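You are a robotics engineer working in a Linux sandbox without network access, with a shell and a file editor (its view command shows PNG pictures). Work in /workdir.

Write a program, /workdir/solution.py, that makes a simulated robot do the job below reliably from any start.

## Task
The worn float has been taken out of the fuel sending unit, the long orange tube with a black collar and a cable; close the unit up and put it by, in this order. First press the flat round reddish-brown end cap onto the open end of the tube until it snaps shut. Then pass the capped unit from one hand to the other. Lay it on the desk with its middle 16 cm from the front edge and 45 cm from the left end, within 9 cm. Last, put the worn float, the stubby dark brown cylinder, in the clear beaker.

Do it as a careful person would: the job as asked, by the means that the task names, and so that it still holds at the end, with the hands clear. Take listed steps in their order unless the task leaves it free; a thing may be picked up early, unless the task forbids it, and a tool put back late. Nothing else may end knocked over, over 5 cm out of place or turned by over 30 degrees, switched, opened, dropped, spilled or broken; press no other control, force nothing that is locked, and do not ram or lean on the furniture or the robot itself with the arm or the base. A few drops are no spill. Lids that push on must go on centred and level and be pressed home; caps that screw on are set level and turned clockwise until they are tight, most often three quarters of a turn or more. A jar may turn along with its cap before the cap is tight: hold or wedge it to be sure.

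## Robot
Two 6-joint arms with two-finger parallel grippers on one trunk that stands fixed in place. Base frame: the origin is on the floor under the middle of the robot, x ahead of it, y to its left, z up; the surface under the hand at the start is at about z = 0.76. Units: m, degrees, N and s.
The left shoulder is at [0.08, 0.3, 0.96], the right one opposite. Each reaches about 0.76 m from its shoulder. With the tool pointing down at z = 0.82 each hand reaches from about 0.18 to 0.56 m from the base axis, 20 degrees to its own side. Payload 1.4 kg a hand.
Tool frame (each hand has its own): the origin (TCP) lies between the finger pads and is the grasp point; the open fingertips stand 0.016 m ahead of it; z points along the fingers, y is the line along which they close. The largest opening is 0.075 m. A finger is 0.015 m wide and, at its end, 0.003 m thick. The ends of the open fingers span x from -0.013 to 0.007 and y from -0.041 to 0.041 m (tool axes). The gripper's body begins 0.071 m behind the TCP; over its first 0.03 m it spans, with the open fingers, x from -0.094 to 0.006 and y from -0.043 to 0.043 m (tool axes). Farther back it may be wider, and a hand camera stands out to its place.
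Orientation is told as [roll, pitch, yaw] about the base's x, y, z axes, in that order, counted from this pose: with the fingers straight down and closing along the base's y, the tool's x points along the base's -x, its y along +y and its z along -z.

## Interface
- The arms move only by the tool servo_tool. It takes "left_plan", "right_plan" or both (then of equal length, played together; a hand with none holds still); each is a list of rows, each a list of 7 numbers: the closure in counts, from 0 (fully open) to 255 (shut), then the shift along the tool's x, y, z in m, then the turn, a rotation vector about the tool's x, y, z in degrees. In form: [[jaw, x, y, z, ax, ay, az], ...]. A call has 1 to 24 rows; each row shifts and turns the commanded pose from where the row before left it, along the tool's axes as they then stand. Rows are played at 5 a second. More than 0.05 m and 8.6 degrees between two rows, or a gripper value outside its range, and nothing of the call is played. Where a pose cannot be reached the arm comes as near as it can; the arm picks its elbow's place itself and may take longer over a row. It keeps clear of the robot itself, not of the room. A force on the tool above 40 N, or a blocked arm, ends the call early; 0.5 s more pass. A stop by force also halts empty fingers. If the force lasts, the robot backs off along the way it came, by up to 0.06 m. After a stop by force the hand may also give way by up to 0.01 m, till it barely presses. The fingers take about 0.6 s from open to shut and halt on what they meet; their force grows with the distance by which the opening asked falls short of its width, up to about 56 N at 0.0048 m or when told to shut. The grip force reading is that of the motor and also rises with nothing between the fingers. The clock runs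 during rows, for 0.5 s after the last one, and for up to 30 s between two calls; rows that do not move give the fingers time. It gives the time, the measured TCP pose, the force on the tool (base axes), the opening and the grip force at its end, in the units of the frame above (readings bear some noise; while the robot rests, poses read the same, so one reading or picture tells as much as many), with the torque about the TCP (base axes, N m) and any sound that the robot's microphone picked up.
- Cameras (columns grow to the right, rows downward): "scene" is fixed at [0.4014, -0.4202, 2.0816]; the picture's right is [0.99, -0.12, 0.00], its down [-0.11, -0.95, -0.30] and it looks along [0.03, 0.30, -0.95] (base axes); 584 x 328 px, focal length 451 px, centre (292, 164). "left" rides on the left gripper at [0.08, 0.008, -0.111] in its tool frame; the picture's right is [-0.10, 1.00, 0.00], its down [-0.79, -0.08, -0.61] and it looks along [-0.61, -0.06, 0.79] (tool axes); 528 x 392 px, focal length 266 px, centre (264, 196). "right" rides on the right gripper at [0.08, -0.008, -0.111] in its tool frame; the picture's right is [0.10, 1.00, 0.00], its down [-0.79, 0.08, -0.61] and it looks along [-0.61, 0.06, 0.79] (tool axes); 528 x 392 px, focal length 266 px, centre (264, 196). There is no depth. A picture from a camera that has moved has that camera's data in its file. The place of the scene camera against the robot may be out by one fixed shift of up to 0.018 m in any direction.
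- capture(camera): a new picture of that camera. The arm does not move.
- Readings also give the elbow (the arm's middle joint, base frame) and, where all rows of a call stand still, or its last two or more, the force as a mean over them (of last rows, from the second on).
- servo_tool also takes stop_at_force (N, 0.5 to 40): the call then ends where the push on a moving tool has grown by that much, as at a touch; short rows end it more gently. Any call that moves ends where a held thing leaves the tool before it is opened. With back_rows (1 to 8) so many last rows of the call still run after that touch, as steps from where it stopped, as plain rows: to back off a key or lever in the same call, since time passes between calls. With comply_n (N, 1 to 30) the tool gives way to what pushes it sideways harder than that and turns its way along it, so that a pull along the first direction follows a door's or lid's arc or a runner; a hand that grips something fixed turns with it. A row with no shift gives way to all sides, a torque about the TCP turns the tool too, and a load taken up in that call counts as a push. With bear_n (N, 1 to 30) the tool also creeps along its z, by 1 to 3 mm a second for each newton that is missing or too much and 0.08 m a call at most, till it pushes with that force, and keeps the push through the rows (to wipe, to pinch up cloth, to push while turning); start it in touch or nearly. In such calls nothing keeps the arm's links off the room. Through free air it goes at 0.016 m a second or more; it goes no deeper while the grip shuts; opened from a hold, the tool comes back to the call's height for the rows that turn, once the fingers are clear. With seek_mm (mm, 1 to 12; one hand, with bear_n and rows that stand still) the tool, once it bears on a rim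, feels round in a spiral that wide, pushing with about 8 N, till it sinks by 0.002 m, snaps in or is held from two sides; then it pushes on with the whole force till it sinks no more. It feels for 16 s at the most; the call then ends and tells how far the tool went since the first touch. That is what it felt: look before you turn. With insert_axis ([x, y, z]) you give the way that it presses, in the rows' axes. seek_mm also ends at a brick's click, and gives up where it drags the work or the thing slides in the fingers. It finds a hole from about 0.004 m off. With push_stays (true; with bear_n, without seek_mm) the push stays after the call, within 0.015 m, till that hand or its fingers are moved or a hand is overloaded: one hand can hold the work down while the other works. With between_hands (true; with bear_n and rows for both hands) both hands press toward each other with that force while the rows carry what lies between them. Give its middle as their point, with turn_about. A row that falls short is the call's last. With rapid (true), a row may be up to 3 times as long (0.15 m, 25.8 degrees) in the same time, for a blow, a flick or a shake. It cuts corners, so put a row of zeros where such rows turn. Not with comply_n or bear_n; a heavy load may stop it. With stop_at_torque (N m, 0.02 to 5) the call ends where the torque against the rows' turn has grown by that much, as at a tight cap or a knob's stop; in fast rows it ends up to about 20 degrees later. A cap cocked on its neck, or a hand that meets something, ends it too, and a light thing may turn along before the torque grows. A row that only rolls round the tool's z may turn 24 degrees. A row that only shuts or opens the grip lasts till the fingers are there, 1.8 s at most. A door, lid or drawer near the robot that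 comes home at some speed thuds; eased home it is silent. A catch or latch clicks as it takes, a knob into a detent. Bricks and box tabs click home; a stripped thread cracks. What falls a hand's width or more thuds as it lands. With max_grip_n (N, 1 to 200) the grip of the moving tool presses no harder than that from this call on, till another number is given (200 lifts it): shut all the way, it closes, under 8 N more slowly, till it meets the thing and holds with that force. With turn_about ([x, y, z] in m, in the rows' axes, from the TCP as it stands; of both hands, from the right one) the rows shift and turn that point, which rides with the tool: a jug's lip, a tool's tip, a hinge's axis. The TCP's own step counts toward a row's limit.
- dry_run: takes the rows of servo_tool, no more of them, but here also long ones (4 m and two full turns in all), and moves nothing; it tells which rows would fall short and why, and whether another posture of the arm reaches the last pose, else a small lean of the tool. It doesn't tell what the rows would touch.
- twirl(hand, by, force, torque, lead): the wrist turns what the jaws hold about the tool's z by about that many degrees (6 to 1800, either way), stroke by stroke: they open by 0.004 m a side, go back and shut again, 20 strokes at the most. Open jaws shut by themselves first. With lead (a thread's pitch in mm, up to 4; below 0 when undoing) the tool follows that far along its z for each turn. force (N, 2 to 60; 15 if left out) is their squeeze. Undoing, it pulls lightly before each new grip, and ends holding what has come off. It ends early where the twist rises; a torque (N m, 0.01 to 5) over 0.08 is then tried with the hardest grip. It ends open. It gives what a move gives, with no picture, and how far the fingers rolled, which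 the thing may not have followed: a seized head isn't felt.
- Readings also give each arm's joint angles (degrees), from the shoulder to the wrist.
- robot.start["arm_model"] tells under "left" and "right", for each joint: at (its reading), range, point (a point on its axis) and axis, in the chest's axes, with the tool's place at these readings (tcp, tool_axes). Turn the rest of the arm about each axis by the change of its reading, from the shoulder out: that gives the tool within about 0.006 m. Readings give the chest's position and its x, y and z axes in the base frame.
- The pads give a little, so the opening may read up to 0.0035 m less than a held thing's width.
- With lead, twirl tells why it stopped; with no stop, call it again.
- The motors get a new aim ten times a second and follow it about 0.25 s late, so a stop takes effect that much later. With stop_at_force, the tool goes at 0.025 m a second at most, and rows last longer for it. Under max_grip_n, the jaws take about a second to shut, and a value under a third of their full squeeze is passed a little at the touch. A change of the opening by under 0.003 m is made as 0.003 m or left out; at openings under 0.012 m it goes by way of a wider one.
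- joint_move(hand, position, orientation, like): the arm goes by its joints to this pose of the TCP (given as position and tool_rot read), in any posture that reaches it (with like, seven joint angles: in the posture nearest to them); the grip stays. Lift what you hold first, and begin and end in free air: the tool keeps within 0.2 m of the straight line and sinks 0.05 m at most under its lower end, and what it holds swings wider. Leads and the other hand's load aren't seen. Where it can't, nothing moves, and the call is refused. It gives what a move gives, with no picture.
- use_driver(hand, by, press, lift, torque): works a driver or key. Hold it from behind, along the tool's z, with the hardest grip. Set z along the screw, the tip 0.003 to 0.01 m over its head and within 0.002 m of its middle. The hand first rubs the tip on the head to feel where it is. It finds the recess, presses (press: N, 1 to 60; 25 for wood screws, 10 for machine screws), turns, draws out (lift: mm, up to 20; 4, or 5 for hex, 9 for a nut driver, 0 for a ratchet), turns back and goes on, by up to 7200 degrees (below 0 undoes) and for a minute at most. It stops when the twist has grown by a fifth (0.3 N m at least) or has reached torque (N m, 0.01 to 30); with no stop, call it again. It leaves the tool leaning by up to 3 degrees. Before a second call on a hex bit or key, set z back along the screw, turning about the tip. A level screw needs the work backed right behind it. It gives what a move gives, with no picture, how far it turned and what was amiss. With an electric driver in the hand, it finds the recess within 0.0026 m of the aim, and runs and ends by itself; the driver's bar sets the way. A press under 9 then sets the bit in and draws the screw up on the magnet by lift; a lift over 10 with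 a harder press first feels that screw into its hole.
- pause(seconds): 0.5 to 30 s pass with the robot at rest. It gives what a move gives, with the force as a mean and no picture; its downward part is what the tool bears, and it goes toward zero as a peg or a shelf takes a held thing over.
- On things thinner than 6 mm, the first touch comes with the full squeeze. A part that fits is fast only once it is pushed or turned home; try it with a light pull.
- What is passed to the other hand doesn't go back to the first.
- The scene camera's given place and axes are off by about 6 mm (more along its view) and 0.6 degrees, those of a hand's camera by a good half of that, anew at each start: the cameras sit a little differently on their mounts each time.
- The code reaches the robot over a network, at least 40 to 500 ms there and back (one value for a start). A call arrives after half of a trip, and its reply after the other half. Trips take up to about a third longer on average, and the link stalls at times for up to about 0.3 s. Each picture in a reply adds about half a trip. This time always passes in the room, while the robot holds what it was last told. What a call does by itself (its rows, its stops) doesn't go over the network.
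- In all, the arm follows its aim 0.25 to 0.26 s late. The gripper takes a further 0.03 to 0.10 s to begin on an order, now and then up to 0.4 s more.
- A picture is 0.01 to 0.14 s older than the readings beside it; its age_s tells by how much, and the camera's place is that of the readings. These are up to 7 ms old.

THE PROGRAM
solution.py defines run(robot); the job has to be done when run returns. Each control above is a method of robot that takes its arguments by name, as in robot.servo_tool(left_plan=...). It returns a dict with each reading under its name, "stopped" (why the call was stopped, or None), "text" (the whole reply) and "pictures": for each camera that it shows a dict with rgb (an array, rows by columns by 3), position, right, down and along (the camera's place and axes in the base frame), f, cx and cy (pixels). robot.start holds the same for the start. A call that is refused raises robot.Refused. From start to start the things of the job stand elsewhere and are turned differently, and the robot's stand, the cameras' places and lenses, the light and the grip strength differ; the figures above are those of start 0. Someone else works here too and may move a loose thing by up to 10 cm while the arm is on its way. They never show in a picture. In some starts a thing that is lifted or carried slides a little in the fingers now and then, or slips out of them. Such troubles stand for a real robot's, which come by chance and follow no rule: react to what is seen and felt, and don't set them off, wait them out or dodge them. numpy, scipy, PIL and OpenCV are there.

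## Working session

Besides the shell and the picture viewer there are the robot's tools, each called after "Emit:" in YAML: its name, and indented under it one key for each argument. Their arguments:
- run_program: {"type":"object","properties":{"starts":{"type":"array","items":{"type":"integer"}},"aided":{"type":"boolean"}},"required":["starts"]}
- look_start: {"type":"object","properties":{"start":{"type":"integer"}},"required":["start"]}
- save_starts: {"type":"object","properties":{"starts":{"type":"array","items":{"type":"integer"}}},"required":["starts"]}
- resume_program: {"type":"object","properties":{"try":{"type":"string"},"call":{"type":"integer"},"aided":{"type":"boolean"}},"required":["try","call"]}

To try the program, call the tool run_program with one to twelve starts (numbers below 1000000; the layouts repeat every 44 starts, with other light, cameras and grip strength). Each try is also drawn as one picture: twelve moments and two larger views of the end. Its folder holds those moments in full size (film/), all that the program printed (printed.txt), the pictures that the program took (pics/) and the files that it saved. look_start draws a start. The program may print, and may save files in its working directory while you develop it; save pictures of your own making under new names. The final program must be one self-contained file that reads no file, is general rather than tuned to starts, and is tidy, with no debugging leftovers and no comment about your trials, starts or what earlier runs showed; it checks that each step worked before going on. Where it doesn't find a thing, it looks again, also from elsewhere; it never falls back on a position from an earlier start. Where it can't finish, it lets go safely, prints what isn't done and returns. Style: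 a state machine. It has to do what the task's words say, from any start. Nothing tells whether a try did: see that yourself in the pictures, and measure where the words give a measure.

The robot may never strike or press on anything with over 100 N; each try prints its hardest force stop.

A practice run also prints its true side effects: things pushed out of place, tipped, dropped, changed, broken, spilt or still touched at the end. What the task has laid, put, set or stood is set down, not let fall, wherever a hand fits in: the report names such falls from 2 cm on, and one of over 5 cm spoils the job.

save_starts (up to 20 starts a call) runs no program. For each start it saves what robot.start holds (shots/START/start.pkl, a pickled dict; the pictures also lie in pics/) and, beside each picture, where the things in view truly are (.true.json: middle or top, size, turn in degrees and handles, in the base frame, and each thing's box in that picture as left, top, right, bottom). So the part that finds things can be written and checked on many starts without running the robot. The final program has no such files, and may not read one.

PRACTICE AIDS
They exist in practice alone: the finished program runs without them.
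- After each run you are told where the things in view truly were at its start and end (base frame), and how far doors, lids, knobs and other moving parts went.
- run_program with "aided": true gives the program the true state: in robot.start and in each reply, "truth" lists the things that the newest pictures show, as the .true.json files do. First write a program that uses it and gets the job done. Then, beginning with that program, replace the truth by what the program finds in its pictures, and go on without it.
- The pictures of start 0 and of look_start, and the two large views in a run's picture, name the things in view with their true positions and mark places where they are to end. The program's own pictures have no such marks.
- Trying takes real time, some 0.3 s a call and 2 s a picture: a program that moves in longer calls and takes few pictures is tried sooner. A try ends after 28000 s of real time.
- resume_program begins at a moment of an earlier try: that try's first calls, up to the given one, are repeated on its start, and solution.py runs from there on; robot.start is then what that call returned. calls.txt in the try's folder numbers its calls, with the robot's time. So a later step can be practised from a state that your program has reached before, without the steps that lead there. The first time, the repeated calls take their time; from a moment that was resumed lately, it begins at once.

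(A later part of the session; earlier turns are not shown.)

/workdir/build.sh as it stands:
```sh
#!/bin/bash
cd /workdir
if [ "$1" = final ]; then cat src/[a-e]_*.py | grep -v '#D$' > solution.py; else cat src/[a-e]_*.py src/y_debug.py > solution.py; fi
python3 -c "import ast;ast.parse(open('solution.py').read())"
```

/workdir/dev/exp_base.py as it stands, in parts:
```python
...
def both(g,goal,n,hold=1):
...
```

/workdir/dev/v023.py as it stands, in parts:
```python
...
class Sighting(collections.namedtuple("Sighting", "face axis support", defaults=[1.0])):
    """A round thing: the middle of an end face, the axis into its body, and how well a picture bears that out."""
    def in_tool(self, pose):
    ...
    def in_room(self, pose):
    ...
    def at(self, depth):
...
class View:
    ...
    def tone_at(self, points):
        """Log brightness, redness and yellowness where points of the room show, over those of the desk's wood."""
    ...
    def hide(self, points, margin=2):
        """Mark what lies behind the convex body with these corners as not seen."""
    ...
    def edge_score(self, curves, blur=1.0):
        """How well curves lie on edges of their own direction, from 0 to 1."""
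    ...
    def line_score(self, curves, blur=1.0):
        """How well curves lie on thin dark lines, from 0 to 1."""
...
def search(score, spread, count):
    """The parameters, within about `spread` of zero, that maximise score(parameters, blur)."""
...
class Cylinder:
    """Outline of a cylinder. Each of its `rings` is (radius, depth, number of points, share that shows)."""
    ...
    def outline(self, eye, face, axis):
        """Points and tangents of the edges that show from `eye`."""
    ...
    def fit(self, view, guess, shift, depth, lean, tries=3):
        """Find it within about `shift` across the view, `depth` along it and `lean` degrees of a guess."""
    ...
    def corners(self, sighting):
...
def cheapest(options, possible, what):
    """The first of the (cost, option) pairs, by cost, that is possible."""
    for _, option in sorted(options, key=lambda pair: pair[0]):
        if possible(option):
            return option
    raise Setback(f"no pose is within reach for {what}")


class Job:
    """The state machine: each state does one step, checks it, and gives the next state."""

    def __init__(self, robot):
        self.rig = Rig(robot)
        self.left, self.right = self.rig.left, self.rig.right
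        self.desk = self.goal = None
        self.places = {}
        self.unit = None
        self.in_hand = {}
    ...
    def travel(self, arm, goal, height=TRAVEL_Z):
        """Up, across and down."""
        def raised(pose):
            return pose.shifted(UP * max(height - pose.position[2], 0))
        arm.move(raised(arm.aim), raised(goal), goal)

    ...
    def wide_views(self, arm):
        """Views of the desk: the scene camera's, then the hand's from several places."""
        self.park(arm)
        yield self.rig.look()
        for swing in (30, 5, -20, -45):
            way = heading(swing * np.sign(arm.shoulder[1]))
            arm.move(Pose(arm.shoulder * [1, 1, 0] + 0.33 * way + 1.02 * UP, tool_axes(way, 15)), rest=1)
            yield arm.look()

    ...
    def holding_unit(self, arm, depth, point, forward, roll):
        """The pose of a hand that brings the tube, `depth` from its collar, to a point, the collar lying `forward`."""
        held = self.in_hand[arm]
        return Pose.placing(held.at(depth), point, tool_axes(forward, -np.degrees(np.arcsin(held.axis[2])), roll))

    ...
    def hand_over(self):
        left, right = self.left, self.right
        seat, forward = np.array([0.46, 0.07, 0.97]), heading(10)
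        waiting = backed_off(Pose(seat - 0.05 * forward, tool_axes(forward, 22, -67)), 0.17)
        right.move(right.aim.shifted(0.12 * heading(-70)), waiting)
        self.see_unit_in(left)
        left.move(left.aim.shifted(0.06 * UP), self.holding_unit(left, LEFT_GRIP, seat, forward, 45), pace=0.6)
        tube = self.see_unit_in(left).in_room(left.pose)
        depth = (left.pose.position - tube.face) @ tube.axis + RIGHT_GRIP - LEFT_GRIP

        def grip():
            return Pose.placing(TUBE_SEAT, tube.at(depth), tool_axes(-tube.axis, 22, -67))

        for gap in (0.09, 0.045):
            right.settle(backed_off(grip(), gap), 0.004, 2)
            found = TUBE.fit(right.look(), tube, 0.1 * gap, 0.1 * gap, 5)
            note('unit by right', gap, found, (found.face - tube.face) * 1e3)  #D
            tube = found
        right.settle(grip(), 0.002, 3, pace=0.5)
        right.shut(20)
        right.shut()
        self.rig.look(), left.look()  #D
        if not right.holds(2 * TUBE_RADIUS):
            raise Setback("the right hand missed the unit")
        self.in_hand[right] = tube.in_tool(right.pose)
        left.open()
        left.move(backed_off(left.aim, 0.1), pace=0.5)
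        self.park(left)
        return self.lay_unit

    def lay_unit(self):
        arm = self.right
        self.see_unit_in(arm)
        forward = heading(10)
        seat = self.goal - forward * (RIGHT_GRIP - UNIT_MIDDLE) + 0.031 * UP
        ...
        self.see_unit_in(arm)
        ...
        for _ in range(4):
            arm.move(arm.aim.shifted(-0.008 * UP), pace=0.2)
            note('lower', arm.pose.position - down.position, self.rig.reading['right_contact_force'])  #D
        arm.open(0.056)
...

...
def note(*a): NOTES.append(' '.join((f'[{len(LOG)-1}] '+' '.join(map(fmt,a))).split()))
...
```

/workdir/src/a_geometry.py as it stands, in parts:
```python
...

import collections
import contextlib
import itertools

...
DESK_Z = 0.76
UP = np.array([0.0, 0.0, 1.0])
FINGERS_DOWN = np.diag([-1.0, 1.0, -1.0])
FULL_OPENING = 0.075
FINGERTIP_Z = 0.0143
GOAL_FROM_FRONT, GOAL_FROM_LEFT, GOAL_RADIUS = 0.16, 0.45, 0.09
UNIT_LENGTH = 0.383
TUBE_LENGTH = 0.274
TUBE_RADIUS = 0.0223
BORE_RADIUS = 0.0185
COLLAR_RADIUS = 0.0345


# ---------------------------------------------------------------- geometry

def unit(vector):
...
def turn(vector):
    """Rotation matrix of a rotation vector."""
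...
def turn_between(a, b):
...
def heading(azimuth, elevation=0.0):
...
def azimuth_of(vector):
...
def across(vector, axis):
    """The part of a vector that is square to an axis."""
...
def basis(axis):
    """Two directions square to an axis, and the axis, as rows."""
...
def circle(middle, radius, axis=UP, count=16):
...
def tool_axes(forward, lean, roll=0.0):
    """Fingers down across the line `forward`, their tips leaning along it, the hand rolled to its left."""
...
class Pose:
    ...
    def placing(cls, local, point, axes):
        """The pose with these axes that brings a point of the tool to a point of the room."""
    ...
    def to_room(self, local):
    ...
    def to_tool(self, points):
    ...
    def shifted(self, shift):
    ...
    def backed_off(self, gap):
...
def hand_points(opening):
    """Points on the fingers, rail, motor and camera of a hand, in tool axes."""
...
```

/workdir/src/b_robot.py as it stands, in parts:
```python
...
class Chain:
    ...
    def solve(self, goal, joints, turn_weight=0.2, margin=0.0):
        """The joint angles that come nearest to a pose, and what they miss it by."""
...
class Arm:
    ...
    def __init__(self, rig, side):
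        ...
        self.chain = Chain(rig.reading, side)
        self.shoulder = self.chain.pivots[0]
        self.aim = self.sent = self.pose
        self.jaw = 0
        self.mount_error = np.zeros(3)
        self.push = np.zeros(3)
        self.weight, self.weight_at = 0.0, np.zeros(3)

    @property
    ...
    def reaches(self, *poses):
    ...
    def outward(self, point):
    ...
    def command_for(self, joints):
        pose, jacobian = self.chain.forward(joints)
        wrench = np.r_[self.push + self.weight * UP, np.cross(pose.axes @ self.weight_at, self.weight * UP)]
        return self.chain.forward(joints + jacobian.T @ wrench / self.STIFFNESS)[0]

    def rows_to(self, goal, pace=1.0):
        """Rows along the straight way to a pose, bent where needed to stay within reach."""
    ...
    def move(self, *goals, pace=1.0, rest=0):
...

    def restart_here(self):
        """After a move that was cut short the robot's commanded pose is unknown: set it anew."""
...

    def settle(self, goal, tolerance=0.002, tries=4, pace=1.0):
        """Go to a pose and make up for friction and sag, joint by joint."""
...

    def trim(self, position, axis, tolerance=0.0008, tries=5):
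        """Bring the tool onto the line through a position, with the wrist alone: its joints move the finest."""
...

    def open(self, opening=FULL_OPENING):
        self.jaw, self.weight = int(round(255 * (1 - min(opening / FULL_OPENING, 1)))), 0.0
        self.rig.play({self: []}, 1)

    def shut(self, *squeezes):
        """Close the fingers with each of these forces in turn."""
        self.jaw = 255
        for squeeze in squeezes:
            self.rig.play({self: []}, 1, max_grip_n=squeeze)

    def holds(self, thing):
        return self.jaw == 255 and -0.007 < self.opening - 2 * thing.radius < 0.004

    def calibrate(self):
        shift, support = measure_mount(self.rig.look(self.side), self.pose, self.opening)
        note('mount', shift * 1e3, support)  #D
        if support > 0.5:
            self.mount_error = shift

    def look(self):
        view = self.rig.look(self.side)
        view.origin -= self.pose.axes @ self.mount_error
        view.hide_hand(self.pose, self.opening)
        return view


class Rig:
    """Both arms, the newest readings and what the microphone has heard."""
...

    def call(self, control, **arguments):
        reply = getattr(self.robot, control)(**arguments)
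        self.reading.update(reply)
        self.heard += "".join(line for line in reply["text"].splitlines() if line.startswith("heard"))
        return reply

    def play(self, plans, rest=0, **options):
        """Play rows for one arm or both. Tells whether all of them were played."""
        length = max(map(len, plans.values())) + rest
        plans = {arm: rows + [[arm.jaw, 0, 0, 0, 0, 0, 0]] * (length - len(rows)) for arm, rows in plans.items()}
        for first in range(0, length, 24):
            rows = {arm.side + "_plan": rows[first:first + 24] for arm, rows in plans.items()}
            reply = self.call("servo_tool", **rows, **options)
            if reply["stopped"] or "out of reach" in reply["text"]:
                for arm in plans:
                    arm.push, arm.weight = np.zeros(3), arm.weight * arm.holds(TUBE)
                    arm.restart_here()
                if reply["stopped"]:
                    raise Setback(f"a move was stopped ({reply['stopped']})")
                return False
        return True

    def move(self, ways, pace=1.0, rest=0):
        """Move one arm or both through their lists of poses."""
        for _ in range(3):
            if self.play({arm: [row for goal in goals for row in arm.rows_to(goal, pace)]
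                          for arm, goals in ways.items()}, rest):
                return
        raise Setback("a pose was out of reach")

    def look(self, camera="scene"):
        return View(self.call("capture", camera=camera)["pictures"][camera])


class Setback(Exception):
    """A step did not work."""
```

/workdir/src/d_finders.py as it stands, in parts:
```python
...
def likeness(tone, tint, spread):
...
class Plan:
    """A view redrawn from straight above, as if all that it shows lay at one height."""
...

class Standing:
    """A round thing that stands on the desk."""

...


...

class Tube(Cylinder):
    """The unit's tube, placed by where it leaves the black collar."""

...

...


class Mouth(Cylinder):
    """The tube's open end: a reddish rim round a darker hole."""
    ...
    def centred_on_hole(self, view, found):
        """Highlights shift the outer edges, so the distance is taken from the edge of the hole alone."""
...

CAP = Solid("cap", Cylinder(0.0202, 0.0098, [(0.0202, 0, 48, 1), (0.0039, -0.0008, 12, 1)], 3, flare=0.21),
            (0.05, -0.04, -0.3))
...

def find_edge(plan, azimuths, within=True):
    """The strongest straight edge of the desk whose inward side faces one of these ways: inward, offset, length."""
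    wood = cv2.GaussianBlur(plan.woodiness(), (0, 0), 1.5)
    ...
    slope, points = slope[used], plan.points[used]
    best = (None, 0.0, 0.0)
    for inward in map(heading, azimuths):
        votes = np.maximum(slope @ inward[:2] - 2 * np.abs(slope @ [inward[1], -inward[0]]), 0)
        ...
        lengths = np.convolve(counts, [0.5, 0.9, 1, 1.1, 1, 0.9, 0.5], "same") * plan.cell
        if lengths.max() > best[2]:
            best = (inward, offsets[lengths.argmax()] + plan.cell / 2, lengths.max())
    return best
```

View /workdir/runs/023_start0/film.png

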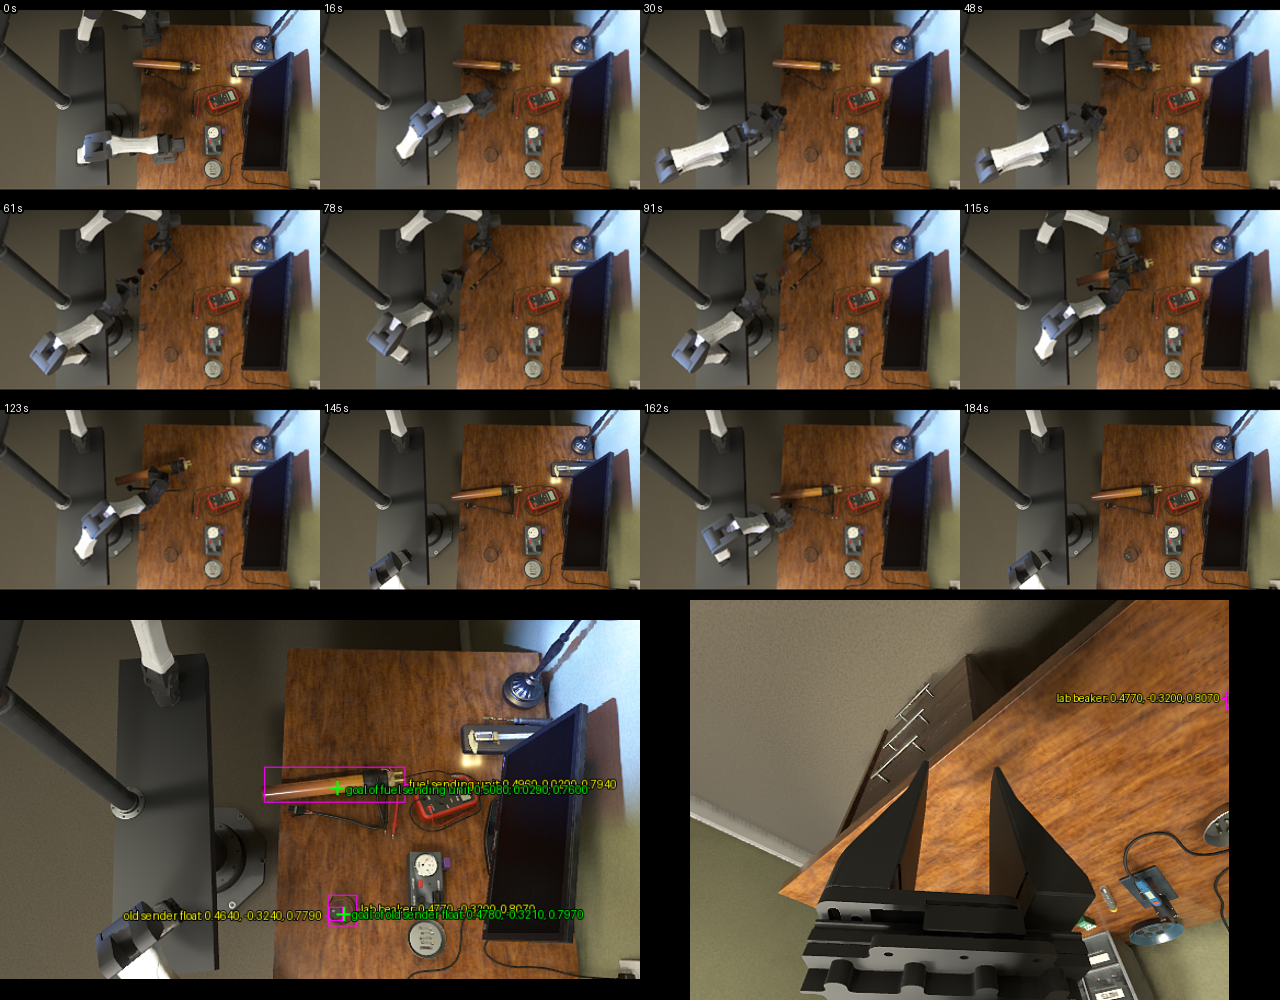

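```bash
cd /workdir && cp -r src dev/src_ctx3 && cp dev/v023.py solution.py && python3 - <<'EOF'
import re
p='src/d_finders.py'; s=open(p).read()
a=s.index('class Standing:'); b=s.index('class Tube(Cylinder):'); c=s.index('CAP = Solid('); d=s.index('def find_edge')
shapes=s[b:c]
things='''class Thing:
    """A thing of the job. `guesses` tells roughly where a view shows it; `confirm` fits its outline to a guess.
    `level` is the height of its face when it rests on the desk."""

    def find(self, view, expected):
        """Its sighting in a close view, or None. Away from where it is expected it has to show more clearly."""
        def merit(found):
            astray = np.linalg.norm(found.face - expected.face) > 0.035
            return (found.support - 0.13 * astray) * (abs(found.face[2] - self.level) < 0.035)

        best = self.confirm(view, expected)
        if merit(best) < self.least_support + 0.2:
            guesses = self.guesses(view, expected.face, 0.17)
            best = max([best] + [self.confirm(view, guess) for guess in guesses], key=merit)
        return best if merit(best) > self.least_support else None

    def posts(self, seen):
        """Upright cylinders that stand for it as an obstacle: the middles of their tops, and their radius."""
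        return [seen.face], self.radius


class Solid(Thing):
    """A short cylinder of one tint."""

    least_support = 0.62

    def __init__(self, name, shape, tint):
        self.name, self.shape, self.tint = name, shape, np.array(tint)
        self.level, self.radius = DESK_Z + shape.length, shape.radius + shape.flare * shape.length

    def guesses(self, view, middle, extent):
        half = self.shape.length / 2
        plan = Plan(view, middle, DESK_Z + half, extent)
        blobs = plan.blobs(likeness(plan.tone, self.tint, (0.45, 0.09, 0.13)) * plan.seen, self.shape.radius)
        return [Sighting(point + half * UP, -UP, score) for score, point in plan.peaks(blobs, 0.2, 4)]

    def confirm(self, view, guess):
        distance = np.linalg.norm(guess.face - view.origin)
        found = self.shape.fit(view, Sighting(guess.face, -UP), 0.003 + self.shape.length / 6, 0.07 * distance, 4, 2)
        tint = np.median(view.tone_at(circle(found.face, 0.65 * self.shape.radius)), 0)
        likely = (np.abs(tint - self.tint)[1:] < (0.13, 0.2)).all() and found.axis[2] < -0.97
        return found._replace(support=found.support * likely)


class Beaker(Thing):
    """The clear beaker, told by the thin dark line of its rim and by its greyish foot."""

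    name, level, radius, least_support = "beaker", DESK_Z + 0.094, 0.0342, 0.52
    tint, foot_radius, foot_depth = (-0.03, -0.155, -0.26), 0.029, 0.087

    def guesses(self, view, middle, extent):
        rim, foot = (Plan(view, middle, self.level - depth, extent) for depth in (0, self.foot_depth))
        rings = np.max([rim.rings(self.radius * scale) for scale in (0.88, 0.94, 1, 1.06, 1.12)], 0)
        grey = foot.blobs(likeness(foot.tone, self.tint, (0.25, 0.06, 0.1)) * foot.seen, self.foot_radius)
        peaks = rim.peaks(rings + 0.7 * ndimage.maximum_filter(grey, 7), 0.35, 4)
        return [Sighting(point, -UP, score) for score, point in peaks]

    def confirm(self, view, guess):
        ways, ring = basis(unit(guess.face - view.origin)), circle(np.zeros(3), 1, count=64)

        def placed(params):
            return guess.face + params[..., :3] @ ways, unit(params[..., 3:] @ np.eye(3)[:2] - UP)

        def rim_and_foot(params, blur):
            face, axis = (part[..., None, :] for part in placed(params))
            spokes = unit(np.cross(axis, ring))
            foot = view.tone_at(face + self.foot_depth * axis + 0.85 * self.foot_radius * spokes[..., ::4, :])
            return (view.line_score((face + self.radius * spokes, np.cross(axis, spokes)), blur),
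                    0.3 * likeness(foot, self.tint, (0.3, 0.08, 0.13)).mean(-1))

        spread = [0.005, 0.005, 0.06 * np.linalg.norm(guess.face - view.origin), 0.06, 0.06]
        params = search(lambda trials, blur: sum(rim_and_foot(trials, blur)), spread, 6000)
        rim, foot = rim_and_foot(params, 1.0)
        return Sighting(*placed(params), (rim + foot) * (rim > 0.33 and foot > 0.17))


class Unit(Thing):
    """The sending unit. Its face is where the tube leaves the collar, and its axis runs from there to the mouth."""

    name, level, radius, least_support = "unit", DESK_Z + COLLAR_RADIUS, TUBE_RADIUS, 0.65
    shape = Tube(TUBE_RADIUS, TUBE_LENGTH, [(TUBE_RADIUS, 0, 30, 0.42), (COLLAR_RADIUS, 0.005, 48, 0.7)], 60)

    def guesses(self, view, middle, extent):
        plan = Plan(view, middle, DESK_Z + 0.04, extent + 0.05, 0.003)
        black = likeness(plan.tone, (-0.7, -0.42, -0.45), (0.6, 0.14, 0.22)) * plan.seen
        axes = np.array([heading(azimuth, -3) for azimuth in np.arange(0, 360, 1.5)])
        starts = 0.033 * axes + np.linspace(-0.009, 0.009, 7)[:, None, None] * np.cross(UP, axes)
        trials = []
        for darkness, collar in plan.peaks(plan.blobs(black, 0.033), 0.15, 8):
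            body = view.tone_at(collar + axes[:, None] * np.linspace(0.05, 0.28, 12)[:, None])
            score = view.edge_score(self.shape.outline(view.origin, collar + starts, axes), 1.5)
            score = score * (body[..., 1] > -0.25).mean(-1) + 0.2 * darkness
            offset, way = np.unravel_index(score.argmax(), score.shape)
            trials.append(Sighting(collar + starts[offset, way], axes[way], score.max()))
        if not trials:
            return []
        best = max(trials, key=lambda trial: trial.support)
        if np.linalg.norm(best.face - view.origin) > 0.7:
            found = self.shape.fit(view, best, 0.006, 0.001, 1.0, 1)
        else:
            found = self.shape.fit(view, Sighting(best.at(0.02), best.axis), 0.014, 0.025, 4)
        return [found] if found.support > 0.5 else []

    def confirm(self, view, guess):
        doubt = 0.035 * np.linalg.norm(guess.face - view.origin)
        return self.shape.fit(view, guess, doubt, doubt, 4)

    def posts(self, seen):
        return seen.at(np.arange(-0.09, TUBE_LENGTH, 0.03)) + 0.03 * UP, 0.03


CAP = Solid("cap", Cylinder(0.0202, 0.0098, [(0.0202, 0, 48, 1), (0.0039, -0.0008, 12, 1)], 3, flare=0.21),
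            (0.05, -0.04, -0.3))
FLOAT = Solid("float", Cylinder(0.016, 0.03, [(0.016, 0, 48, 1)], 12), (-0.15, -0.24, -0.34))
BEAKER, UNIT = Beaker(), Unit()
MOUTH = Mouth(TUBE_RADIUS, 0.10, [(TUBE_RADIUS, 0, 20, 1), (BORE_RADIUS, 0, 72, 1)], 26, far_end=False)


'''
open(p,'w').write(s[:a]+shapes+things+s[d:])

p='src/b_robot.py'; s=open(p).read()
s=s.replace('''        self.push = np.zeros(3)
        self.weight, self.weight_at = 0.0, np.zeros(3)
''','''        self.load, self.held = None, Sighting(np.zeros(3), UP)
        self.push, self.weight = np.zeros(3), 0.0
''')
s=s.replace('''        self.shoulder = self.chain.pivots[0]
''','''        self.shoulder = self.chain.pivots[0] * [1, 1, 0]
        self.sign = np.sign(self.shoulder[1])
''')
s=s.replace('''        wrench = np.r_[self.push + self.weight * UP, np.cross(pose.axes @ self.weight_at, self.weight * UP)]
''','''        wrench = np.r_[self.push + self.weight * UP, np.cross(pose.axes @ self.held.at(BALANCE), self.weight * UP)]
''')
a=s.index('    def restart_here'); b=s.index('    def settle')
s=s[:a]+'''    def swing_to(self, goal):
        """Move by the joints. This also sets the robot's commanded pose anew, which a move cut short leaves unknown."""
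        joints = self.chain.solve(goal, self.EASY)[0]
        command = self.command_for(joints)
        angles = Rotation.from_matrix(command.axes @ FINGERS_DOWN).as_euler("xyz", degrees=True)
        reply = self.rig.call("joint_move", hand=self.side, position=command.position.tolist(),
                              orientation=angles.tolist(), like=np.insert(np.degrees(joints), 2, 0).tolist())
        self.aim, self.sent = (self.pose, self.pose) if reply["stopped"] else (goal, command)

'''+s[b:]
a=s.index('    def open('); b=s.index('    def calibrate')
s=s[:a]+'''    def open(self, opening=FULL_OPENING):
        self.jaw = int(round(255 * (1 - min(opening / FULL_OPENING, 1))))
        self.load, self.weight = None, 0.0
        for _ in range(4):
            self.rig.play({self: []}, 1)
            if self.opening > min(opening, FULL_OPENING) - 0.003:
                return
        raise Setback(f"the {self.side} hand does not open")

    def grip(self, thing, seen, *squeezes):
        """Close the fingers on a thing, with each of these forces in turn."""
        self.jaw = 255
        for squeeze in squeezes:
            self.rig.play({self: []}, 1, max_grip_n=squeeze)
        self.load, self.held = thing, seen.in_tool(self.pose)
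        self.check_load()

    def holds(self, thing):
        return self.load is thing is not None and -0.007 < self.opening - 2 * thing.radius < 0.004

    def check_load(self):
        if not self.holds(self.load):
            raise Setback(f"the {self.load.name} is not in the {self.side} hand")

'''+s[b:]
a=s.index('    def call(self'); b=s.index('    def move(self, ways')
s=s[:a]+'''    def call(self, control, **arguments):
        try:
            reply = getattr(self.robot, control)(**arguments)
        except self.robot.Refused as refusal:
            note('REFUSED', control, refusal)  #D
            return {"stopped": f"refused: {refusal}", "text": ""}
        self.reading.update(reply)
        self.heard += "".join(line for line in reply["text"].splitlines() if line.startswith("heard"))
        return reply

    def play(self, plans, rest=0, **options):
        """Play rows for one arm or both. Tells whether all of them were played."""
        length = max(map(len, plans.values())) + rest
        plans = {arm: rows + [[arm.jaw, 0, 0, 0, 0, 0, 0]] * (length - len(rows)) for arm, rows in plans.items()}
        for first in range(0, length, 24):
            part = {arm.side + "_plan": rows[first:first + 24] for arm, rows in plans.items()}
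            reply = self.call("servo_tool", **part, **options)
            if reply["stopped"] or "out of reach" in reply["text"]:
                for arm in plans:
                    arm.push, arm.weight = np.zeros(3), arm.weight * arm.holds(UNIT)
                    arm.swing_to(arm.pose)
                if reply["stopped"]:
                    raise Setback(f"a move was stopped ({reply['stopped']})")
                return False
        return True

    def bear(self, loads, count):
        """Change, over so many rows, the push that each of these arms gives and the weight that it carries."""
        plans = {arm: [] for arm in loads}
        for (arm, (push, weight)), left in itertools.product(loads.items(), range(count, 0, -1)):
            arm.push, arm.weight = arm.push + (push - arm.push) / left, arm.weight + (weight - arm.weight) / left
            plans[arm] += arm.rows_to(arm.aim)
        self.play(plans, 1)

    def ease(self, weights):
        """Let these arms stay where they are, pushing on nothing and carrying these weights."""
        for arm in weights:
            arm.aim = arm.pose
        self.bear({arm: (0, weight) for arm, weight in weights.items()}, 6)

'''+s[b:]
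open(p,'w').write(s)

p='src/a_geometry.py'; s=open(p).read()
s=s.replace('import contextlib\n','')
s=s.replace('''COLLAR_RADIUS = 0.0345
''','''COLLAR_RADIUS = 0.0345
UNIT_WEIGHT = 3.2
# Along the tube, counted from the collar: the unit's centre of mass and its middle.
BALANCE, MIDDLE = 0.059, TUBE_LENGTH - UNIT_LENGTH / 2
''')
open(p,'w').write(s)
EOF
cat > src/e_job.py <<'EOF'
# ---------------------------------------------------------------- the desk

TIPS = np.array([-0.002, 0.0, FINGERTIP_Z])
TUBE_SEAT = np.array([0.0, 0.0, -0.007])
TRAVEL_Z = 0.93


def cheapest(options, possible, what):
    """The first of the (cost, option) pairs, by cost, that is possible."""
    for _, option in sorted(options, key=lambda pair: pair[0]):
        if possible(option):
            return option
    raise Setback(f"no pose is within reach {what}")


def from_above(arm, anchor):
    """Ways to bring a point of the hand onto a thing's top: pairs of a cost and a function of the thing's sighting."""
    def way(swing, lean):
        return lambda seen: Pose.placing(anchor, seen.face, tool_axes(heading(arm.outward(seen.face) + swing), lean))
    return [(abs(swing) / 90 + abs(lean - 21) / 12, way(swing, lean))
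            for swing in range(-90, 91, 15) for lean in (10, 21, 30, 40, 50)]


def astride(arm):
    """Ways to grip the unit where it balances."""
    def way(lean, roll):
        return lambda seen: Pose.placing(TUBE_SEAT, seen.at(BALANCE), tool_axes(-seen.axis, lean, roll * arm.sign))
    return [(abs(lean - 12) / 5 + abs(roll - 15) / 10, way(lean, roll))
            for lean in (6, 12, 17, 22, 26) for roll in (-15, 0, 15, 25, 35)]


def holding_unit(held, depth, point, forward, roll):
    """The pose of a hand that brings the tube, `depth` from its collar, to a point, the collar lying `forward`."""
    return Pose.placing(held.at(depth), point, tool_axes(forward, -np.degrees(np.arcsin(held.axis[2])), roll))


def taking_over(tube, depth):
    """The pose in which the right hand grips the tube from the side."""
    return Pose.placing(TUBE_SEAT, tube.at(depth), tool_axes(-tube.axis, 22, -67))


def capping(held, mouth, gap):
    """The pose of a hand that holds the cap square before the tube's mouth."""
    axes = tool_axes(heading(azimuth_of(mouth.axis)), 78)
    return Pose.placing(held.at(CAP.shape.length), mouth.at(-gap), turn_between(axes @ held.axis, mouth.axis) @ axes)


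def travel(arm, goal, height=TRAVEL_Z, pace=1.0):
    """Up, across and down."""
    def raised(pose):
        return pose.shifted(UP * max(height - pose.position[2], 0))
    arm.move(raised(arm.aim), raised(goal), goal, pace=pace)


def aside(arm, swing, reach, height, lean):
    """A pose that is swung by so many degrees to the arm's own side."""
    way = heading(swing * arm.sign)
    return Pose(arm.shoulder + reach * way + height * UP, tool_axes(way, lean))


class Desk:
    """What is known of the desk and of the things on it, and how the arms get to them."""

    def __init__(self, rig):
        self.rig = rig
        self.frame = None
        self.places = {}

    @property
    def goal(self):
        return self.frame.to_room([GOAL_FROM_LEFT, GOAL_FROM_FRONT, 0])

    def park(self, *arms):
        """Swing arms out of the scene camera's view of the desk."""
        ways = {}
        for arm in arms:
            reach = across(arm.aim.position - arm.shoulder, UP)
            unfold = UP * max(0.95 - arm.aim.position[2], 0) + unit(reach) * max(0.27 - np.linalg.norm(reach), 0)
            ways[arm] = arm.aim.shifted(unfold), aside(arm, 55, 0.28, 0.96, 0)
            if np.linalg.norm(reach) < 0.2:
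                arm.swing_to(ways[arm][0])
        self.rig.move(ways)

    def wide_views(self, arm):
        """Views of the desk: the scene camera's, then the hand's from several places."""
        self.park(arm)
        yield self.rig.look()
        for swing in (30, 5, -20, -45, 55):
            arm.move(aside(arm, swing, 0.33, 1.02, 15), rest=1)
            yield arm.look()

    def find_corner(self):
        """Set the desk's frame: its origin is the front left corner, x runs along the front edge and y inward."""
        front = None
        for view in self.wide_views(self.rig.left):
            plan = Plan(view, view.origin + 0.3 * view.axes[:, 2], DESK_Z, min(view.origin[2] - DESK_Z, 1.1), 0.004)
            front = front or find_edge(plan, np.arange(-70, 70, 0.5))
            if front:
                inward, offset = front
                depth = plan.points @ inward - offset
                end = find_edge(plan, [azimuth_of(inward) - 90], (depth > 0) & (depth < 0.7))
                if end:
                    corner = inward * offset + end[0] * end[1] + DESK_Z * UP
                    self.frame = Pose(corner, np.column_stack([end[0], inward, UP]))
                    return
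        raise Setback("the desk's front left corner is not to be seen")

    def guesses(self, view, thing):
        """Where on the near part of the desk a view seems to show a thing, the likeliest place first."""
        return [guess for guess in thing.guesses(view, self.frame.to_room([0.55, 0.0, 0]), 0.5)
                if -0.03 < self.frame.to_tool(guess.face)[1] < 0.4]

    def scan(self, *things):
        """Note where the scene camera shows these things."""
        view = self.rig.look()
        for thing in things:
            for self.places[thing] in self.guesses(view, thing)[:1]:
                note('scan', thing.name, self.places[thing])  #D
                pass

    def tightness(self, points, margin, *ignored):
        """By how much points come nearer than a margin to the things on the desk."""
        worst = 0.0
        for thing, seen in self.places.items():
            tops, radius = thing.posts(seen)
            for top in tops if thing not in ignored else ():
                gaps = np.maximum(np.linalg.norm((points - top)[:, :2], axis=1) - radius, points[:, 2] - top[2])
                worst = max(worst, margin - gaps.min())
        return worst

    def hints(self, arm, thing):
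        if thing in self.places:
            yield self.places[thing]
        for view in self.wide_views(arm):
            yield from self.guesses(view, thing)[:2]

    def best_way(self, arm, thing, ways, gap):
        """The cheapest way to a thing that is within reach and keeps clear of the others."""
        seen, body, options = self.places[thing], hand_points(arm.opening), []
        for cost, way in ways:
            swept = np.vstack([way(seen).backed_off(step).to_room(body) for step in np.linspace(0, gap, 8)])
            options.append((cost + 150 * self.tightness(swept, 0.02, thing), way))
        return cheapest(options, lambda way: arm.reaches(way(seen), way(seen).backed_off(gap)), "of the " + thing.name)

    def look_at(self, arm, thing):
        """Look at a thing from the hand. Gives how far it is from where it was thought to be, or None if unseen."""
        view = arm.look()
        if arm.load:
            view.hide(arm.load.shape.corners(arm.held.in_room(arm.pose)))
        found = thing.find(view, self.places[thing])
        note('close', thing.name, found, found and (found.face - self.places[thing].face) * 1e3)  #D
        if found is None:
            return None
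        before, self.places[thing] = self.places[thing], found
        return np.linalg.norm(found.face - before.face)

    def follow(self, arm, thing, ways, gaps):
        """Go toward a thing along the fingers, looking anew at each gap, and begin again if it has moved."""
        for _ in range(5):
            way = self.best_way(arm, thing, ways, gaps[0])
            travel(arm, way(self.places[thing]).backed_off(gaps[0]))
            for gap in gaps:
                if gap != gaps[0]:
                    arm.settle(way(self.places[thing]).backed_off(gap), 0.004, 2)
                moved = self.look_at(arm, thing)
                if moved is None and gap == gaps[0]:
                    return None
                if moved is None or moved > 0.01 + 0.2 * gap:
                    arm.move(arm.aim.backed_off(gaps[0] - gap))
                    break
            else:
                return way
        return None

    def close_in(self, arm, thing, ways, gaps):
        """Bring a hand close to a thing, searching for it if need be. Gives the way that was taken."""
        for self.places[thing] in self.hints(arm, thing):
            with contextlib.suppress(OutOfReach):
                way = self.follow(arm, thing, ways, gaps)
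                if way:
                    return way
        self.places.pop(thing, None)
        raise Setback(f"the {thing.name} is nowhere within reach")


# ---------------------------------------------------------------- the job

class Job:
    """The state machine: each state does one step, checks it, and gives the next state."""

    def __init__(self, robot):
        self.rig = Rig(robot)
        self.left, self.right = self.rig.left, self.rig.right
        self.desk = Desk(self.rig)
        self.to_do = {"cap": "press the cap onto the tube", "pass": "pass the unit to the other hand",
                      "lay": "lay the unit at its place", "float": "put the float in the beaker"}
        self.mouth = None
        self.lifts = itertools.cycle((0, 0, 0.003, -0.003))
        self.resting = {}

    # -------- helpers

    def see_load(self, arm, shift, lean, least_support):
        """Look how a thing lies in the hand. Gives the view."""
        arm.check_load()
        view = arm.look()
        found = arm.load.shape.fit(view, arm.held.in_room(arm.pose), shift, shift, lean)
        note(arm.load.name, 'in', arm.side, arm.opening, found.in_tool(arm.pose), 'was', arm.held)  #D
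        if found.support > least_support:
            arm.held = found.in_tool(arm.pose)
        return view

    def pick_up(self, arm, thing, *squeezes):
        arm.grip(thing, self.desk.places[thing], *squeezes)
        self.resting[arm] = arm.pose
        arm.weight = UNIT_WEIGHT * (thing is UNIT)
        arm.move(arm.aim.shifted(0.03 * UP), pace=0.4)
        arm.check_load()
        del self.desk.places[thing]

    def set_down(self, arm):
        """Lower what a hand holds until the desk bears it, let go and draw back."""
        thing = arm.load
        arm.settle(self.resting[arm].shifted(0.015 * UP), 0.004, 2, pace=0.4)
        slack = arm.pose.position[2] - arm.aim.position[2]
        for _ in range(12):
            arm.move(arm.aim.shifted(-0.006 * UP), pace=0.2)
            note('lower', (arm.pose.position - self.resting[arm].position) * 1e3, arm.pose.position[2] - arm.aim.position[2] - slack, self.rig.reading[arm.side + '_contact_force'])  #D
            if arm.pose.position[2] - arm.aim.position[2] - slack > 0.012 + 0.003 * arm.weight:
                break
        self.rig.ease({arm: 0})
        self.desk.places[thing] = arm.held.in_room(arm.pose)
        arm.open(arm.opening + 0.014)
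        arm.move(arm.aim.backed_off(0.14), pace=0.6)

    def see_mouth(self, shift, depth, lean):
        """Look at the cap and at the mouth beyond it. Gives how far the mouth was off, or None if unseen."""
        arm = self.right
        view = self.see_load(arm, 0.002, 2, 0.7) if depth > 0.001 else arm.look()
        view.hide(CAP.shape.corners(arm.held.in_room(arm.pose)))
        found = MOUTH.fit(view, self.mouth, shift, depth, lean)
        if depth > 0.001:
            found = MOUTH.centred_on_hole(view, found)
        cap = arm.held.in_room(arm.pose); F = np.array([unit(np.cross(arm.pose.axes[:, 1], cap.axis)), arm.pose.axes[:, 1], cap.axis])  #D
        note('mouth', found, 'moved', (F @ (found.face - self.mouth.face) * 1e3).round(1), 'off', (F @ (found.face - cap.at(CAP.shape.length)) * 1e3).round(1), np.degrees(F @ found.axis)[:2].round(1))  #D
        if found.support < 0.75:
            return None
        before, self.mouth = self.mouth, found
        return np.linalg.norm(found.face - before.face)

    def unit_is_at_goal(self):
        return np.linalg.norm((self.desk.places[UNIT].at(MIDDLE) - self.desk.goal)[:2]) < GOAL_RADIUS - 0.015

    # -------- states

    def survey(self):
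        for arm in (self.left, self.right):
            arm.calibrate()
        self.desk.park(self.left, self.right)
        self.desk.find_corner()
        self.desk.park(self.left)
        self.desk.scan(UNIT, CAP, FLOAT, BEAKER)
        note('goal', self.desk.goal)  #D
        return self.choose_step

    def choose_step(self):
        if self.desk.frame is None:
            return self.survey
        if "cap" in self.to_do and self.right.load is not CAP:
            return self.take_cap
        if "lay" in self.to_do and UNIT not in (self.left.load, self.right.load):
            return self.take_unit
        for step, state in (("cap", self.brace_unit), ("pass", self.hand_over), ("lay", self.lay_unit)):
            if step in self.to_do:
                return state
        if "float" in self.to_do:
            return self.put_float if FLOAT in (self.left.load, self.right.load) else self.take_float
        return None

    def recover(self):
        """Find out what each hand still holds, and draw the hands back."""
        for arm in (self.right, self.left):
            arm.push = np.zeros(3)
            arm.move(arm.pose, rest=2)
            if arm.jaw == 255 and not arm.holds(arm.load):
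                arm.open(arm.opening + 0.008)
            arm.move(arm.aim.backed_off(0.05), pace=0.4)
        return self.choose_step

    def take_cap(self):
        arm = self.right
        arm.open(0.064)
        way = self.desk.close_in(arm, CAP, from_above(arm, TIPS), (0.14, 0.06, 0.018))
        arm.settle(way(self.desk.places[CAP]), 0.0015)
        arm.move(arm.aim.shifted(-0.012 * UP), pace=0.15)
        self.pick_up(arm, CAP, 20, 200)
        arm.move(arm.aim.backed_off(0.1))
        self.see_load(arm, 0.003, 4, 0.6)
        travel(arm, aside(arm, -15, 0.38, TRAVEL_Z, 21))
        return self.choose_step

    def take_unit(self):
        arm = self.left if "pass" in self.to_do else self.right
        arm.open()
        way = self.desk.close_in(arm, UNIT, astride(arm), (0.15, 0.07, 0.03))
        arm.settle(way(self.desk.places[UNIT]), 0.002, 3)
        self.pick_up(arm, UNIT, 20, 200)
        arm.move(arm.aim.shifted(0.09 * UP), pace=0.5)
        self.see_load(arm, 0.005, 6, 0.5)
        return self.choose_step

    def brace_unit(self):
        """Tilt the unit, mouth up, and rest its other end on the desk, so that it stands firm against the push."""
        left, right, options = self.left, self.right, []
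        for x, y, swing in itertools.product(np.arange(-0.12, 0.07, 0.03), np.arange(-0.06, 0.16, 0.03), (0, 12, 24)):
            mouth = Sighting(np.array([0.38 + x, 0.075 + y, DESK_Z + 0.216]), heading(60 + swing, -33))
            pose = holding_unit(left.held, BALANCE, mouth.at(TUBE_LENGTH - BALANCE), heading(60 + swing, -41), 10)
            foot = self.desk.frame.to_tool(mouth.at(UNIT_LENGTH))
            if 0.05 < foot[0] < 0.38 and 0.05 < foot[1] < 0.3:
                tightness = self.desk.tightness(mouth.at(np.linspace(0, UNIT_LENGTH, 12)), 0.07)
                options.append((np.hypot(x, y) + swing / 400 + 3 * tightness, (pose, mouth)))
        braced, self.mouth = cheapest(options, lambda option: left.reaches(option[0]) and right.reaches(
            *(capping(right.held, option[1], gap) for gap in (-0.02, 0.07))), "for pressing the cap on")
        note('brace', self.mouth)  #D
        left.weight = UNIT_WEIGHT
        left.move(braced.shifted(0.05 * UP), pace=0.6)
        self.rig.bear({left: (0, 0)}, 2)
        left.settle(braced, 0.004, 2, pace=0.3)
        left.check_load()
        staged = capping(right.held, self.mouth, 0.07)
        travel(right, staged.shifted(0.1 * heading(azimuth_of(self.mouth.axis) - 110)), staged.position[2])
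        return self.line_up_cap

    def line_up_cap(self):
        """Bring the cap before the mouth, judging both in the same pictures."""
        arm = self.right
        for shift in (0 * UP, 0.025 * UP, -0.025 * np.cross(UP, self.mouth.axis), 0.025 * np.cross(UP, self.mouth.axis)):
            arm.settle(capping(arm.held, self.mouth, 0.07).shifted(shift), 0.0045, 2)
            if self.see_mouth(0.018, 0.018, 5.5) is not None:
                break
        else:
            raise Setback("the tube's mouth is not to be seen")
        for _ in range(4):
            arm.settle(capping(arm.held, self.mouth, 0.03), 0.0025, 5)
            moved = self.see_mouth(0.006, 0.006, 3)
            if moved is not None and moved < 0.005:
                return self.press_cap
        raise Setback("the tube's mouth does not keep still")

    def press_cap(self):
        left, right, lift = self.left, self.right, next(self.lifts) * UP
        for gap in (0.014, 0.004):
            goal = capping(right.held, self.mouth, gap).shifted(lift)
            right.settle(goal, 0.001 + 0.05 * gap, 5)
            right.trim(goal.position, self.mouth.axis)
            note('trimmed', gap, (right.pose.position - goal.position) * 1e3)  #D
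            if gap > 0.01:
                self.see_mouth(0.003, 0.0005, 2)
        self.rig.heard = ""
        for force in range(3, 34, 3):
            push = force * self.mouth.axis
            self.rig.bear({left: (-push, 0), right: (push + 0.06 * force * UP, 0)}, 3)
            note('push', force, left.pose.position * 1e3, right.pose.position * 1e3, self.rig.heard)  #D
            if "snap" in self.rig.heard or np.linalg.norm(across(right.pose.position - goal.position, self.mouth.axis)) > 0.012:
                break
        right.look()  #D
        self.rig.ease({left: 0, right: 0})
        if "snap" not in self.rig.heard:
            right.move(right.aim.shifted(-0.04 * self.mouth.axis), pace=0.3)
            raise Setback("the cap did not snap shut", self.line_up_cap)
        cap = right.held.in_room(right.pose)
        del self.to_do["cap"]
        right.open()
        right.move(right.aim.shifted(-0.06 * self.mouth.axis), pace=0.5)
        view = right.look()
        note('capped', CAP.shape.fit(view, cap, 0.008, 0.008, 5), MOUTH.fit(view, self.mouth, 0.008, 0.008, 5), cap)  #D
        right.move(right.aim.shifted(0.12 * heading(azimuth_of(self.mouth.axis) - 130)))
        return self.choose_step

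    def hand_over(self):
        left, right, options = self.left, self.right, []
        self.see_load(left, 0.005, 6, 0.5)
        for x, y, swing in itertools.product(np.arange(-0.12, 0.05, 0.04), np.arange(0, 0.25, 0.04), (0, -15, 15, 30)):
            forward, seat = heading(10 + swing), np.array([0.46 + x, 0.07 + y, 0.96])
            tube = Sighting(seat + BALANCE * forward, -forward)
            trespass = max(self.desk.frame.to_tool(tube.face)[0] - GOAL_FROM_LEFT, 0)
            options.append((np.hypot(x, y) + abs(swing) / 300 + 3 * trespass,
                            (holding_unit(left.held, BALANCE, seat, forward, 45), taking_over(tube, BALANCE + 0.05))))
        giving, taking = cheapest(options, lambda poses: left.reaches(poses[0]) and right.reaches(
            poses[1].backed_off(-0.02), poses[1].backed_off(0.1)), "for passing the unit")
        note('pass', giving.position, taking.position)  #D
        right.open()
        travel(right, taking.backed_off(0.17))
        self.rig.bear({left: (0, UNIT_WEIGHT)}, 2)
        left.move(left.aim.shifted(0.05 * UP), giving, pace=0.6)
        self.see_load(left, 0.005, 6, 0.5)
        tube = left.held.in_room(left.pose)
        depth = (left.pose.position - tube.face) @ tube.axis + 0.05
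        for gap in (0.09, 0.045):
            right.settle(taking_over(tube, depth).backed_off(gap), 0.004, 2)
            found = UNIT.shape.fit(right.look(), tube, 0.1 * gap, 0.1 * gap, 5)
            note('unit by right', gap, found, (found.face - tube.face) * 1e3)  #D
            if found.support < 0.5:
                raise Setback("the right hand does not see the unit")
            tube = found
        right.settle(taking_over(tube, depth), 0.002, 3, pace=0.5)
        right.grip(UNIT, tube, 20, 200)
        self.rig.ease({left: 0, right: UNIT_WEIGHT})
        left.open()
        del self.to_do["pass"]
        left.move(left.aim.backed_off(0.1), pace=0.5)
        self.desk.park(left)
        return self.choose_step

    def lay_unit(self):
        """Lay it a little left of the goal: let go, it rolls to the right, back onto its heavy side."""
        arm, frame, options = self.right, self.desk.frame, []
        self.see_load(arm, 0.005, 6, 0.6)
        body, along = hand_points(0.058), np.linspace(-0.5, 0.5, 12)[:, None] * UNIT_LENGTH
        for x, y, swing, roll in itertools.product((-0.055, -0.04, -0.02, 0, 0.02), (-0.02, 0, 0.02),
                                                   range(-30, 51, 10), (-15, -30, -40, -50)):
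            middle = frame.to_room([GOAL_FROM_LEFT + x, GOAL_FROM_FRONT + y, 0.031])
            forward = heading(azimuth_of(frame.axes[:, 1]) + swing, -2)
            hand = holding_unit(arm.held, MIDDLE, middle, forward, roll).to_room(body)
            tightness = self.desk.tightness(hand, 0.03) + self.desk.tightness(
                middle + along * forward + 0.03 * frame.axes[:, 0], 0.08) / 2
            options.append((np.hypot(x + 0.04, y) + abs(swing - 10) / 800 + abs(roll + 30) / 600 + 4 * tightness,
                            (middle, forward, roll)))
        middle, forward, roll = cheapest(options, lambda option: arm.reaches(holding_unit(arm.held, MIDDLE, *option)),
                                         "for laying the unit down")
        note('lay', middle, azimuth_of(forward), roll)  #D
        self.resting[arm] = holding_unit(arm.held, MIDDLE, middle, forward, roll)
        arm.move(self.resting[arm].shifted(0.13 * UP), self.resting[arm].shifted(0.05 * UP), pace=0.6)
        self.see_load(arm, 0.005, 6, 0.6)
        self.resting[arm] = holding_unit(arm.held, MIDDLE, middle, forward, roll)
        self.set_down(arm)
        return self.check_unit

    def check_unit(self):
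        self.desk.park(self.right, self.left)
        self.desk.scan(UNIT, FLOAT, BEAKER)
        note('laid', (self.desk.places[UNIT].at(MIDDLE) - self.desk.goal) * 1e3)  #D
        if not self.unit_is_at_goal():
            raise Setback("the unit does not lie at its place", self.take_unit)
        del self.to_do["lay"]
        return self.choose_step

    def take_float(self):
        spots = [self.desk.places[thing].face for thing in (FLOAT, BEAKER) if thing in self.desk.places]
        arm = min((self.right, self.left),
                  key=lambda arm: max((np.linalg.norm(spot - arm.shoulder) for spot in spots), default=0))
        arm.open(0.052)
        way = self.desk.close_in(arm, FLOAT, from_above(arm, TIPS + [0.003, 0, 0]), (0.14, 0.06, 0.018))
        arm.settle(way(self.desk.places[FLOAT]).shifted(-0.009 * UP), 0.0015, 5)
        self.pick_up(arm, FLOAT, 30)
        arm.move(arm.aim.backed_off(0.1))
        self.see_load(arm, 0.002, 4, 0.6)
        return self.choose_step

    def put_float(self):
        """Reach into the beaker as far as the fingers fit, and let go."""
        arm = self.left if self.left.load is FLOAT else self.right
        way = self.desk.close_in(arm, BEAKER, from_above(arm, TIPS), (0.11, 0.05))
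        over = way(self.desk.places[BEAKER])
        arm.settle(over.shifted(0.035 * UP), 0.003, 2)
        arm.settle(over.shifted(0.005 * UP), 0.002, 3, pace=0.4)
        moved = self.desk.look_at(arm, BEAKER)
        over = way(self.desk.places[BEAKER])
        arm.settle(over.shifted(-0.006 * UP), 0.0015, 4, pace=0.4)
        arm.settle(over.shifted(-0.017 * UP), 0.002, 2, pace=0.2)
        arm.look()  #D
        arm.open(2 * FLOAT.radius + 0.005)
        arm.move(arm.aim.shifted(0.08 * UP), pace=0.4)
        arm.look()  #D
        del self.to_do["float"]
        self.desk.park(arm)
        self.rig.look()  #D
        return self.choose_step

    def give_up(self):
        """Put down whatever is held and clear the hands."""
        for arm in (self.right, self.left):
            with contextlib.suppress(Setback):
                if arm.holds(arm.load):
                    travel(arm, self.resting[arm].shifted(0.05 * UP), pace=0.6)
                    self.set_down(arm)
                self.desk.park(arm)


def run(robot):
    job = Job(robot)
    state, setbacks = job.survey, collections.Counter()
    while state:
        TAG[0] = state.__name__; state == job.choose_step or note('STATE', state.__name__)  #D
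        try:
            state = state()
        except Setback as setback:
            print(f"{state.__name__}: {setback.reason}")
            note('SETBACK', setback.reason)  #D
            setbacks[state] += 1
            state = job.give_up if setbacks[state] > 5 else setback.next_state or job.recover
    for step in job.to_do.values():
        print("Not done:", step)
EOF
python3 - <<'EOF'
p='/workdir/src/b_robot.py'; s=open(p).read()
a=s.index('class Setback')
s=s[:a]+'''class Setback(Exception):
    """A step did not work."""

    def __init__(self, reason, next_state=None):
        super().__init__(reason)
        self.reason, self.next_state = reason, next_state


class OutOfReach(Setback):
    """No pose of the arm suits a step."""


'''
open(p,'w').write(s)
p='/workdir/src/e_job.py'; s=open(p).read()
s=s.replace('raise Setback(f"no pose is within reach {what}")','raise OutOfReach(f"no pose is within reach {what}")')
open(p,'w').write(s)
p='/workdir/src/a_geometry.py'; s=open(p).read()
s=s.replace('import collections\n','import collections\nimport contextlib\n')
open(p,'w').write(s)
p='/workdir/src/d_finders.py'; s=open(p).read()
s=s.replace('''faces one of these ways: inward, offset, length."""''','''faces one of these ways: (inward, offset) or None."""''')
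s=s.replace('''    best = (None, 0.0, 0.0)
''','''    best, longest = None, 0.15
''').replace('''        if lengths.max() > best[2]:
            best = (inward, offsets[lengths.argmax()] + plan.cell / 2, lengths.max())''','''        if lengths.max() > longest:
            best, longest = (inward, offsets[lengths.argmax()] + plan.cell / 2), lengths.max()''')
open(p,'w').write(s)
EOF
./build.sh; cat dev/t6.py; python3 -m pyflakes solution.py 2>&1 | head
```

```text
exec(open('/workdir/dev/lib.py').read())
import sys
def corner(d): return np.array(d['top'])-0.80*heading(d['yaw'])-0.132*heading(d['yaw']+90)
def test(s,v,T):
    out=f'{s:>3}'; t0=time.time(); M=np.array([.42,0,0])
    for th,k in((CAP,'sender end cap'),(FLOAT,'old sender float'),(BEAKER,'lab beaker')):
        if k not in T: out+='  ?'; continue
        g=th.guesses(v,M,0.55); d=[np.linalg.norm((p-T[k]['centre'])[:2])<0.04 for p in g]
        out+=f"  {d.index(True) if any(d) else '-'}/{len(g)}"
    t1=time.time()
    u=find_unit(v,M,0.7)
    if u and 'fuel sending unit' in T and 'desk front' in T:
        m=u.face+u.axis*(TUBE_LENGTH-UNIT_LENGTH/2); out+=f" tube {np.linalg.norm((m-T['fuel sending unit']['centre'])[:2])*1e3:4.0f} {(azimuth_of(-u.axis)-T['desk front']['yaw']-86):6.1f} {u.support:.2f}"
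    t2=time.time()
    if 'desk front' in T:
        p=Plan(v,M,DESK_Z,0.9,0.004); n,o,l=find_edge(p,np.arange(-60,60,.5)); dep=p.points@n-o
        n2,o2,l2=find_edge(p,[azimuth_of(n)-90],(dep>0)&(dep<.7)); c=n*o+n2*o2; e=c-corner(T['desk front'])
        out+=f" desk {azimuth_of(n2)-T['desk front']['yaw']:5.1f} {e@n*1e3:4.0f} {l:.2f} | {e@n2*1e3:4.0f} {l2:.2f}"
    print(out)
if sys.argv[1]=='park':
  for s in (1,5,13,17,21,29,33,37):
    for v in views(f'021_start{s}'):
        if v.tag=='park' and v.cam=='scene': test(s,v,v.T)
else:
  for s in range(44):
    o,T=shot(s); test(s,View(o['pictures']['scene']),T)
python3.13: No module named pyflakes
```

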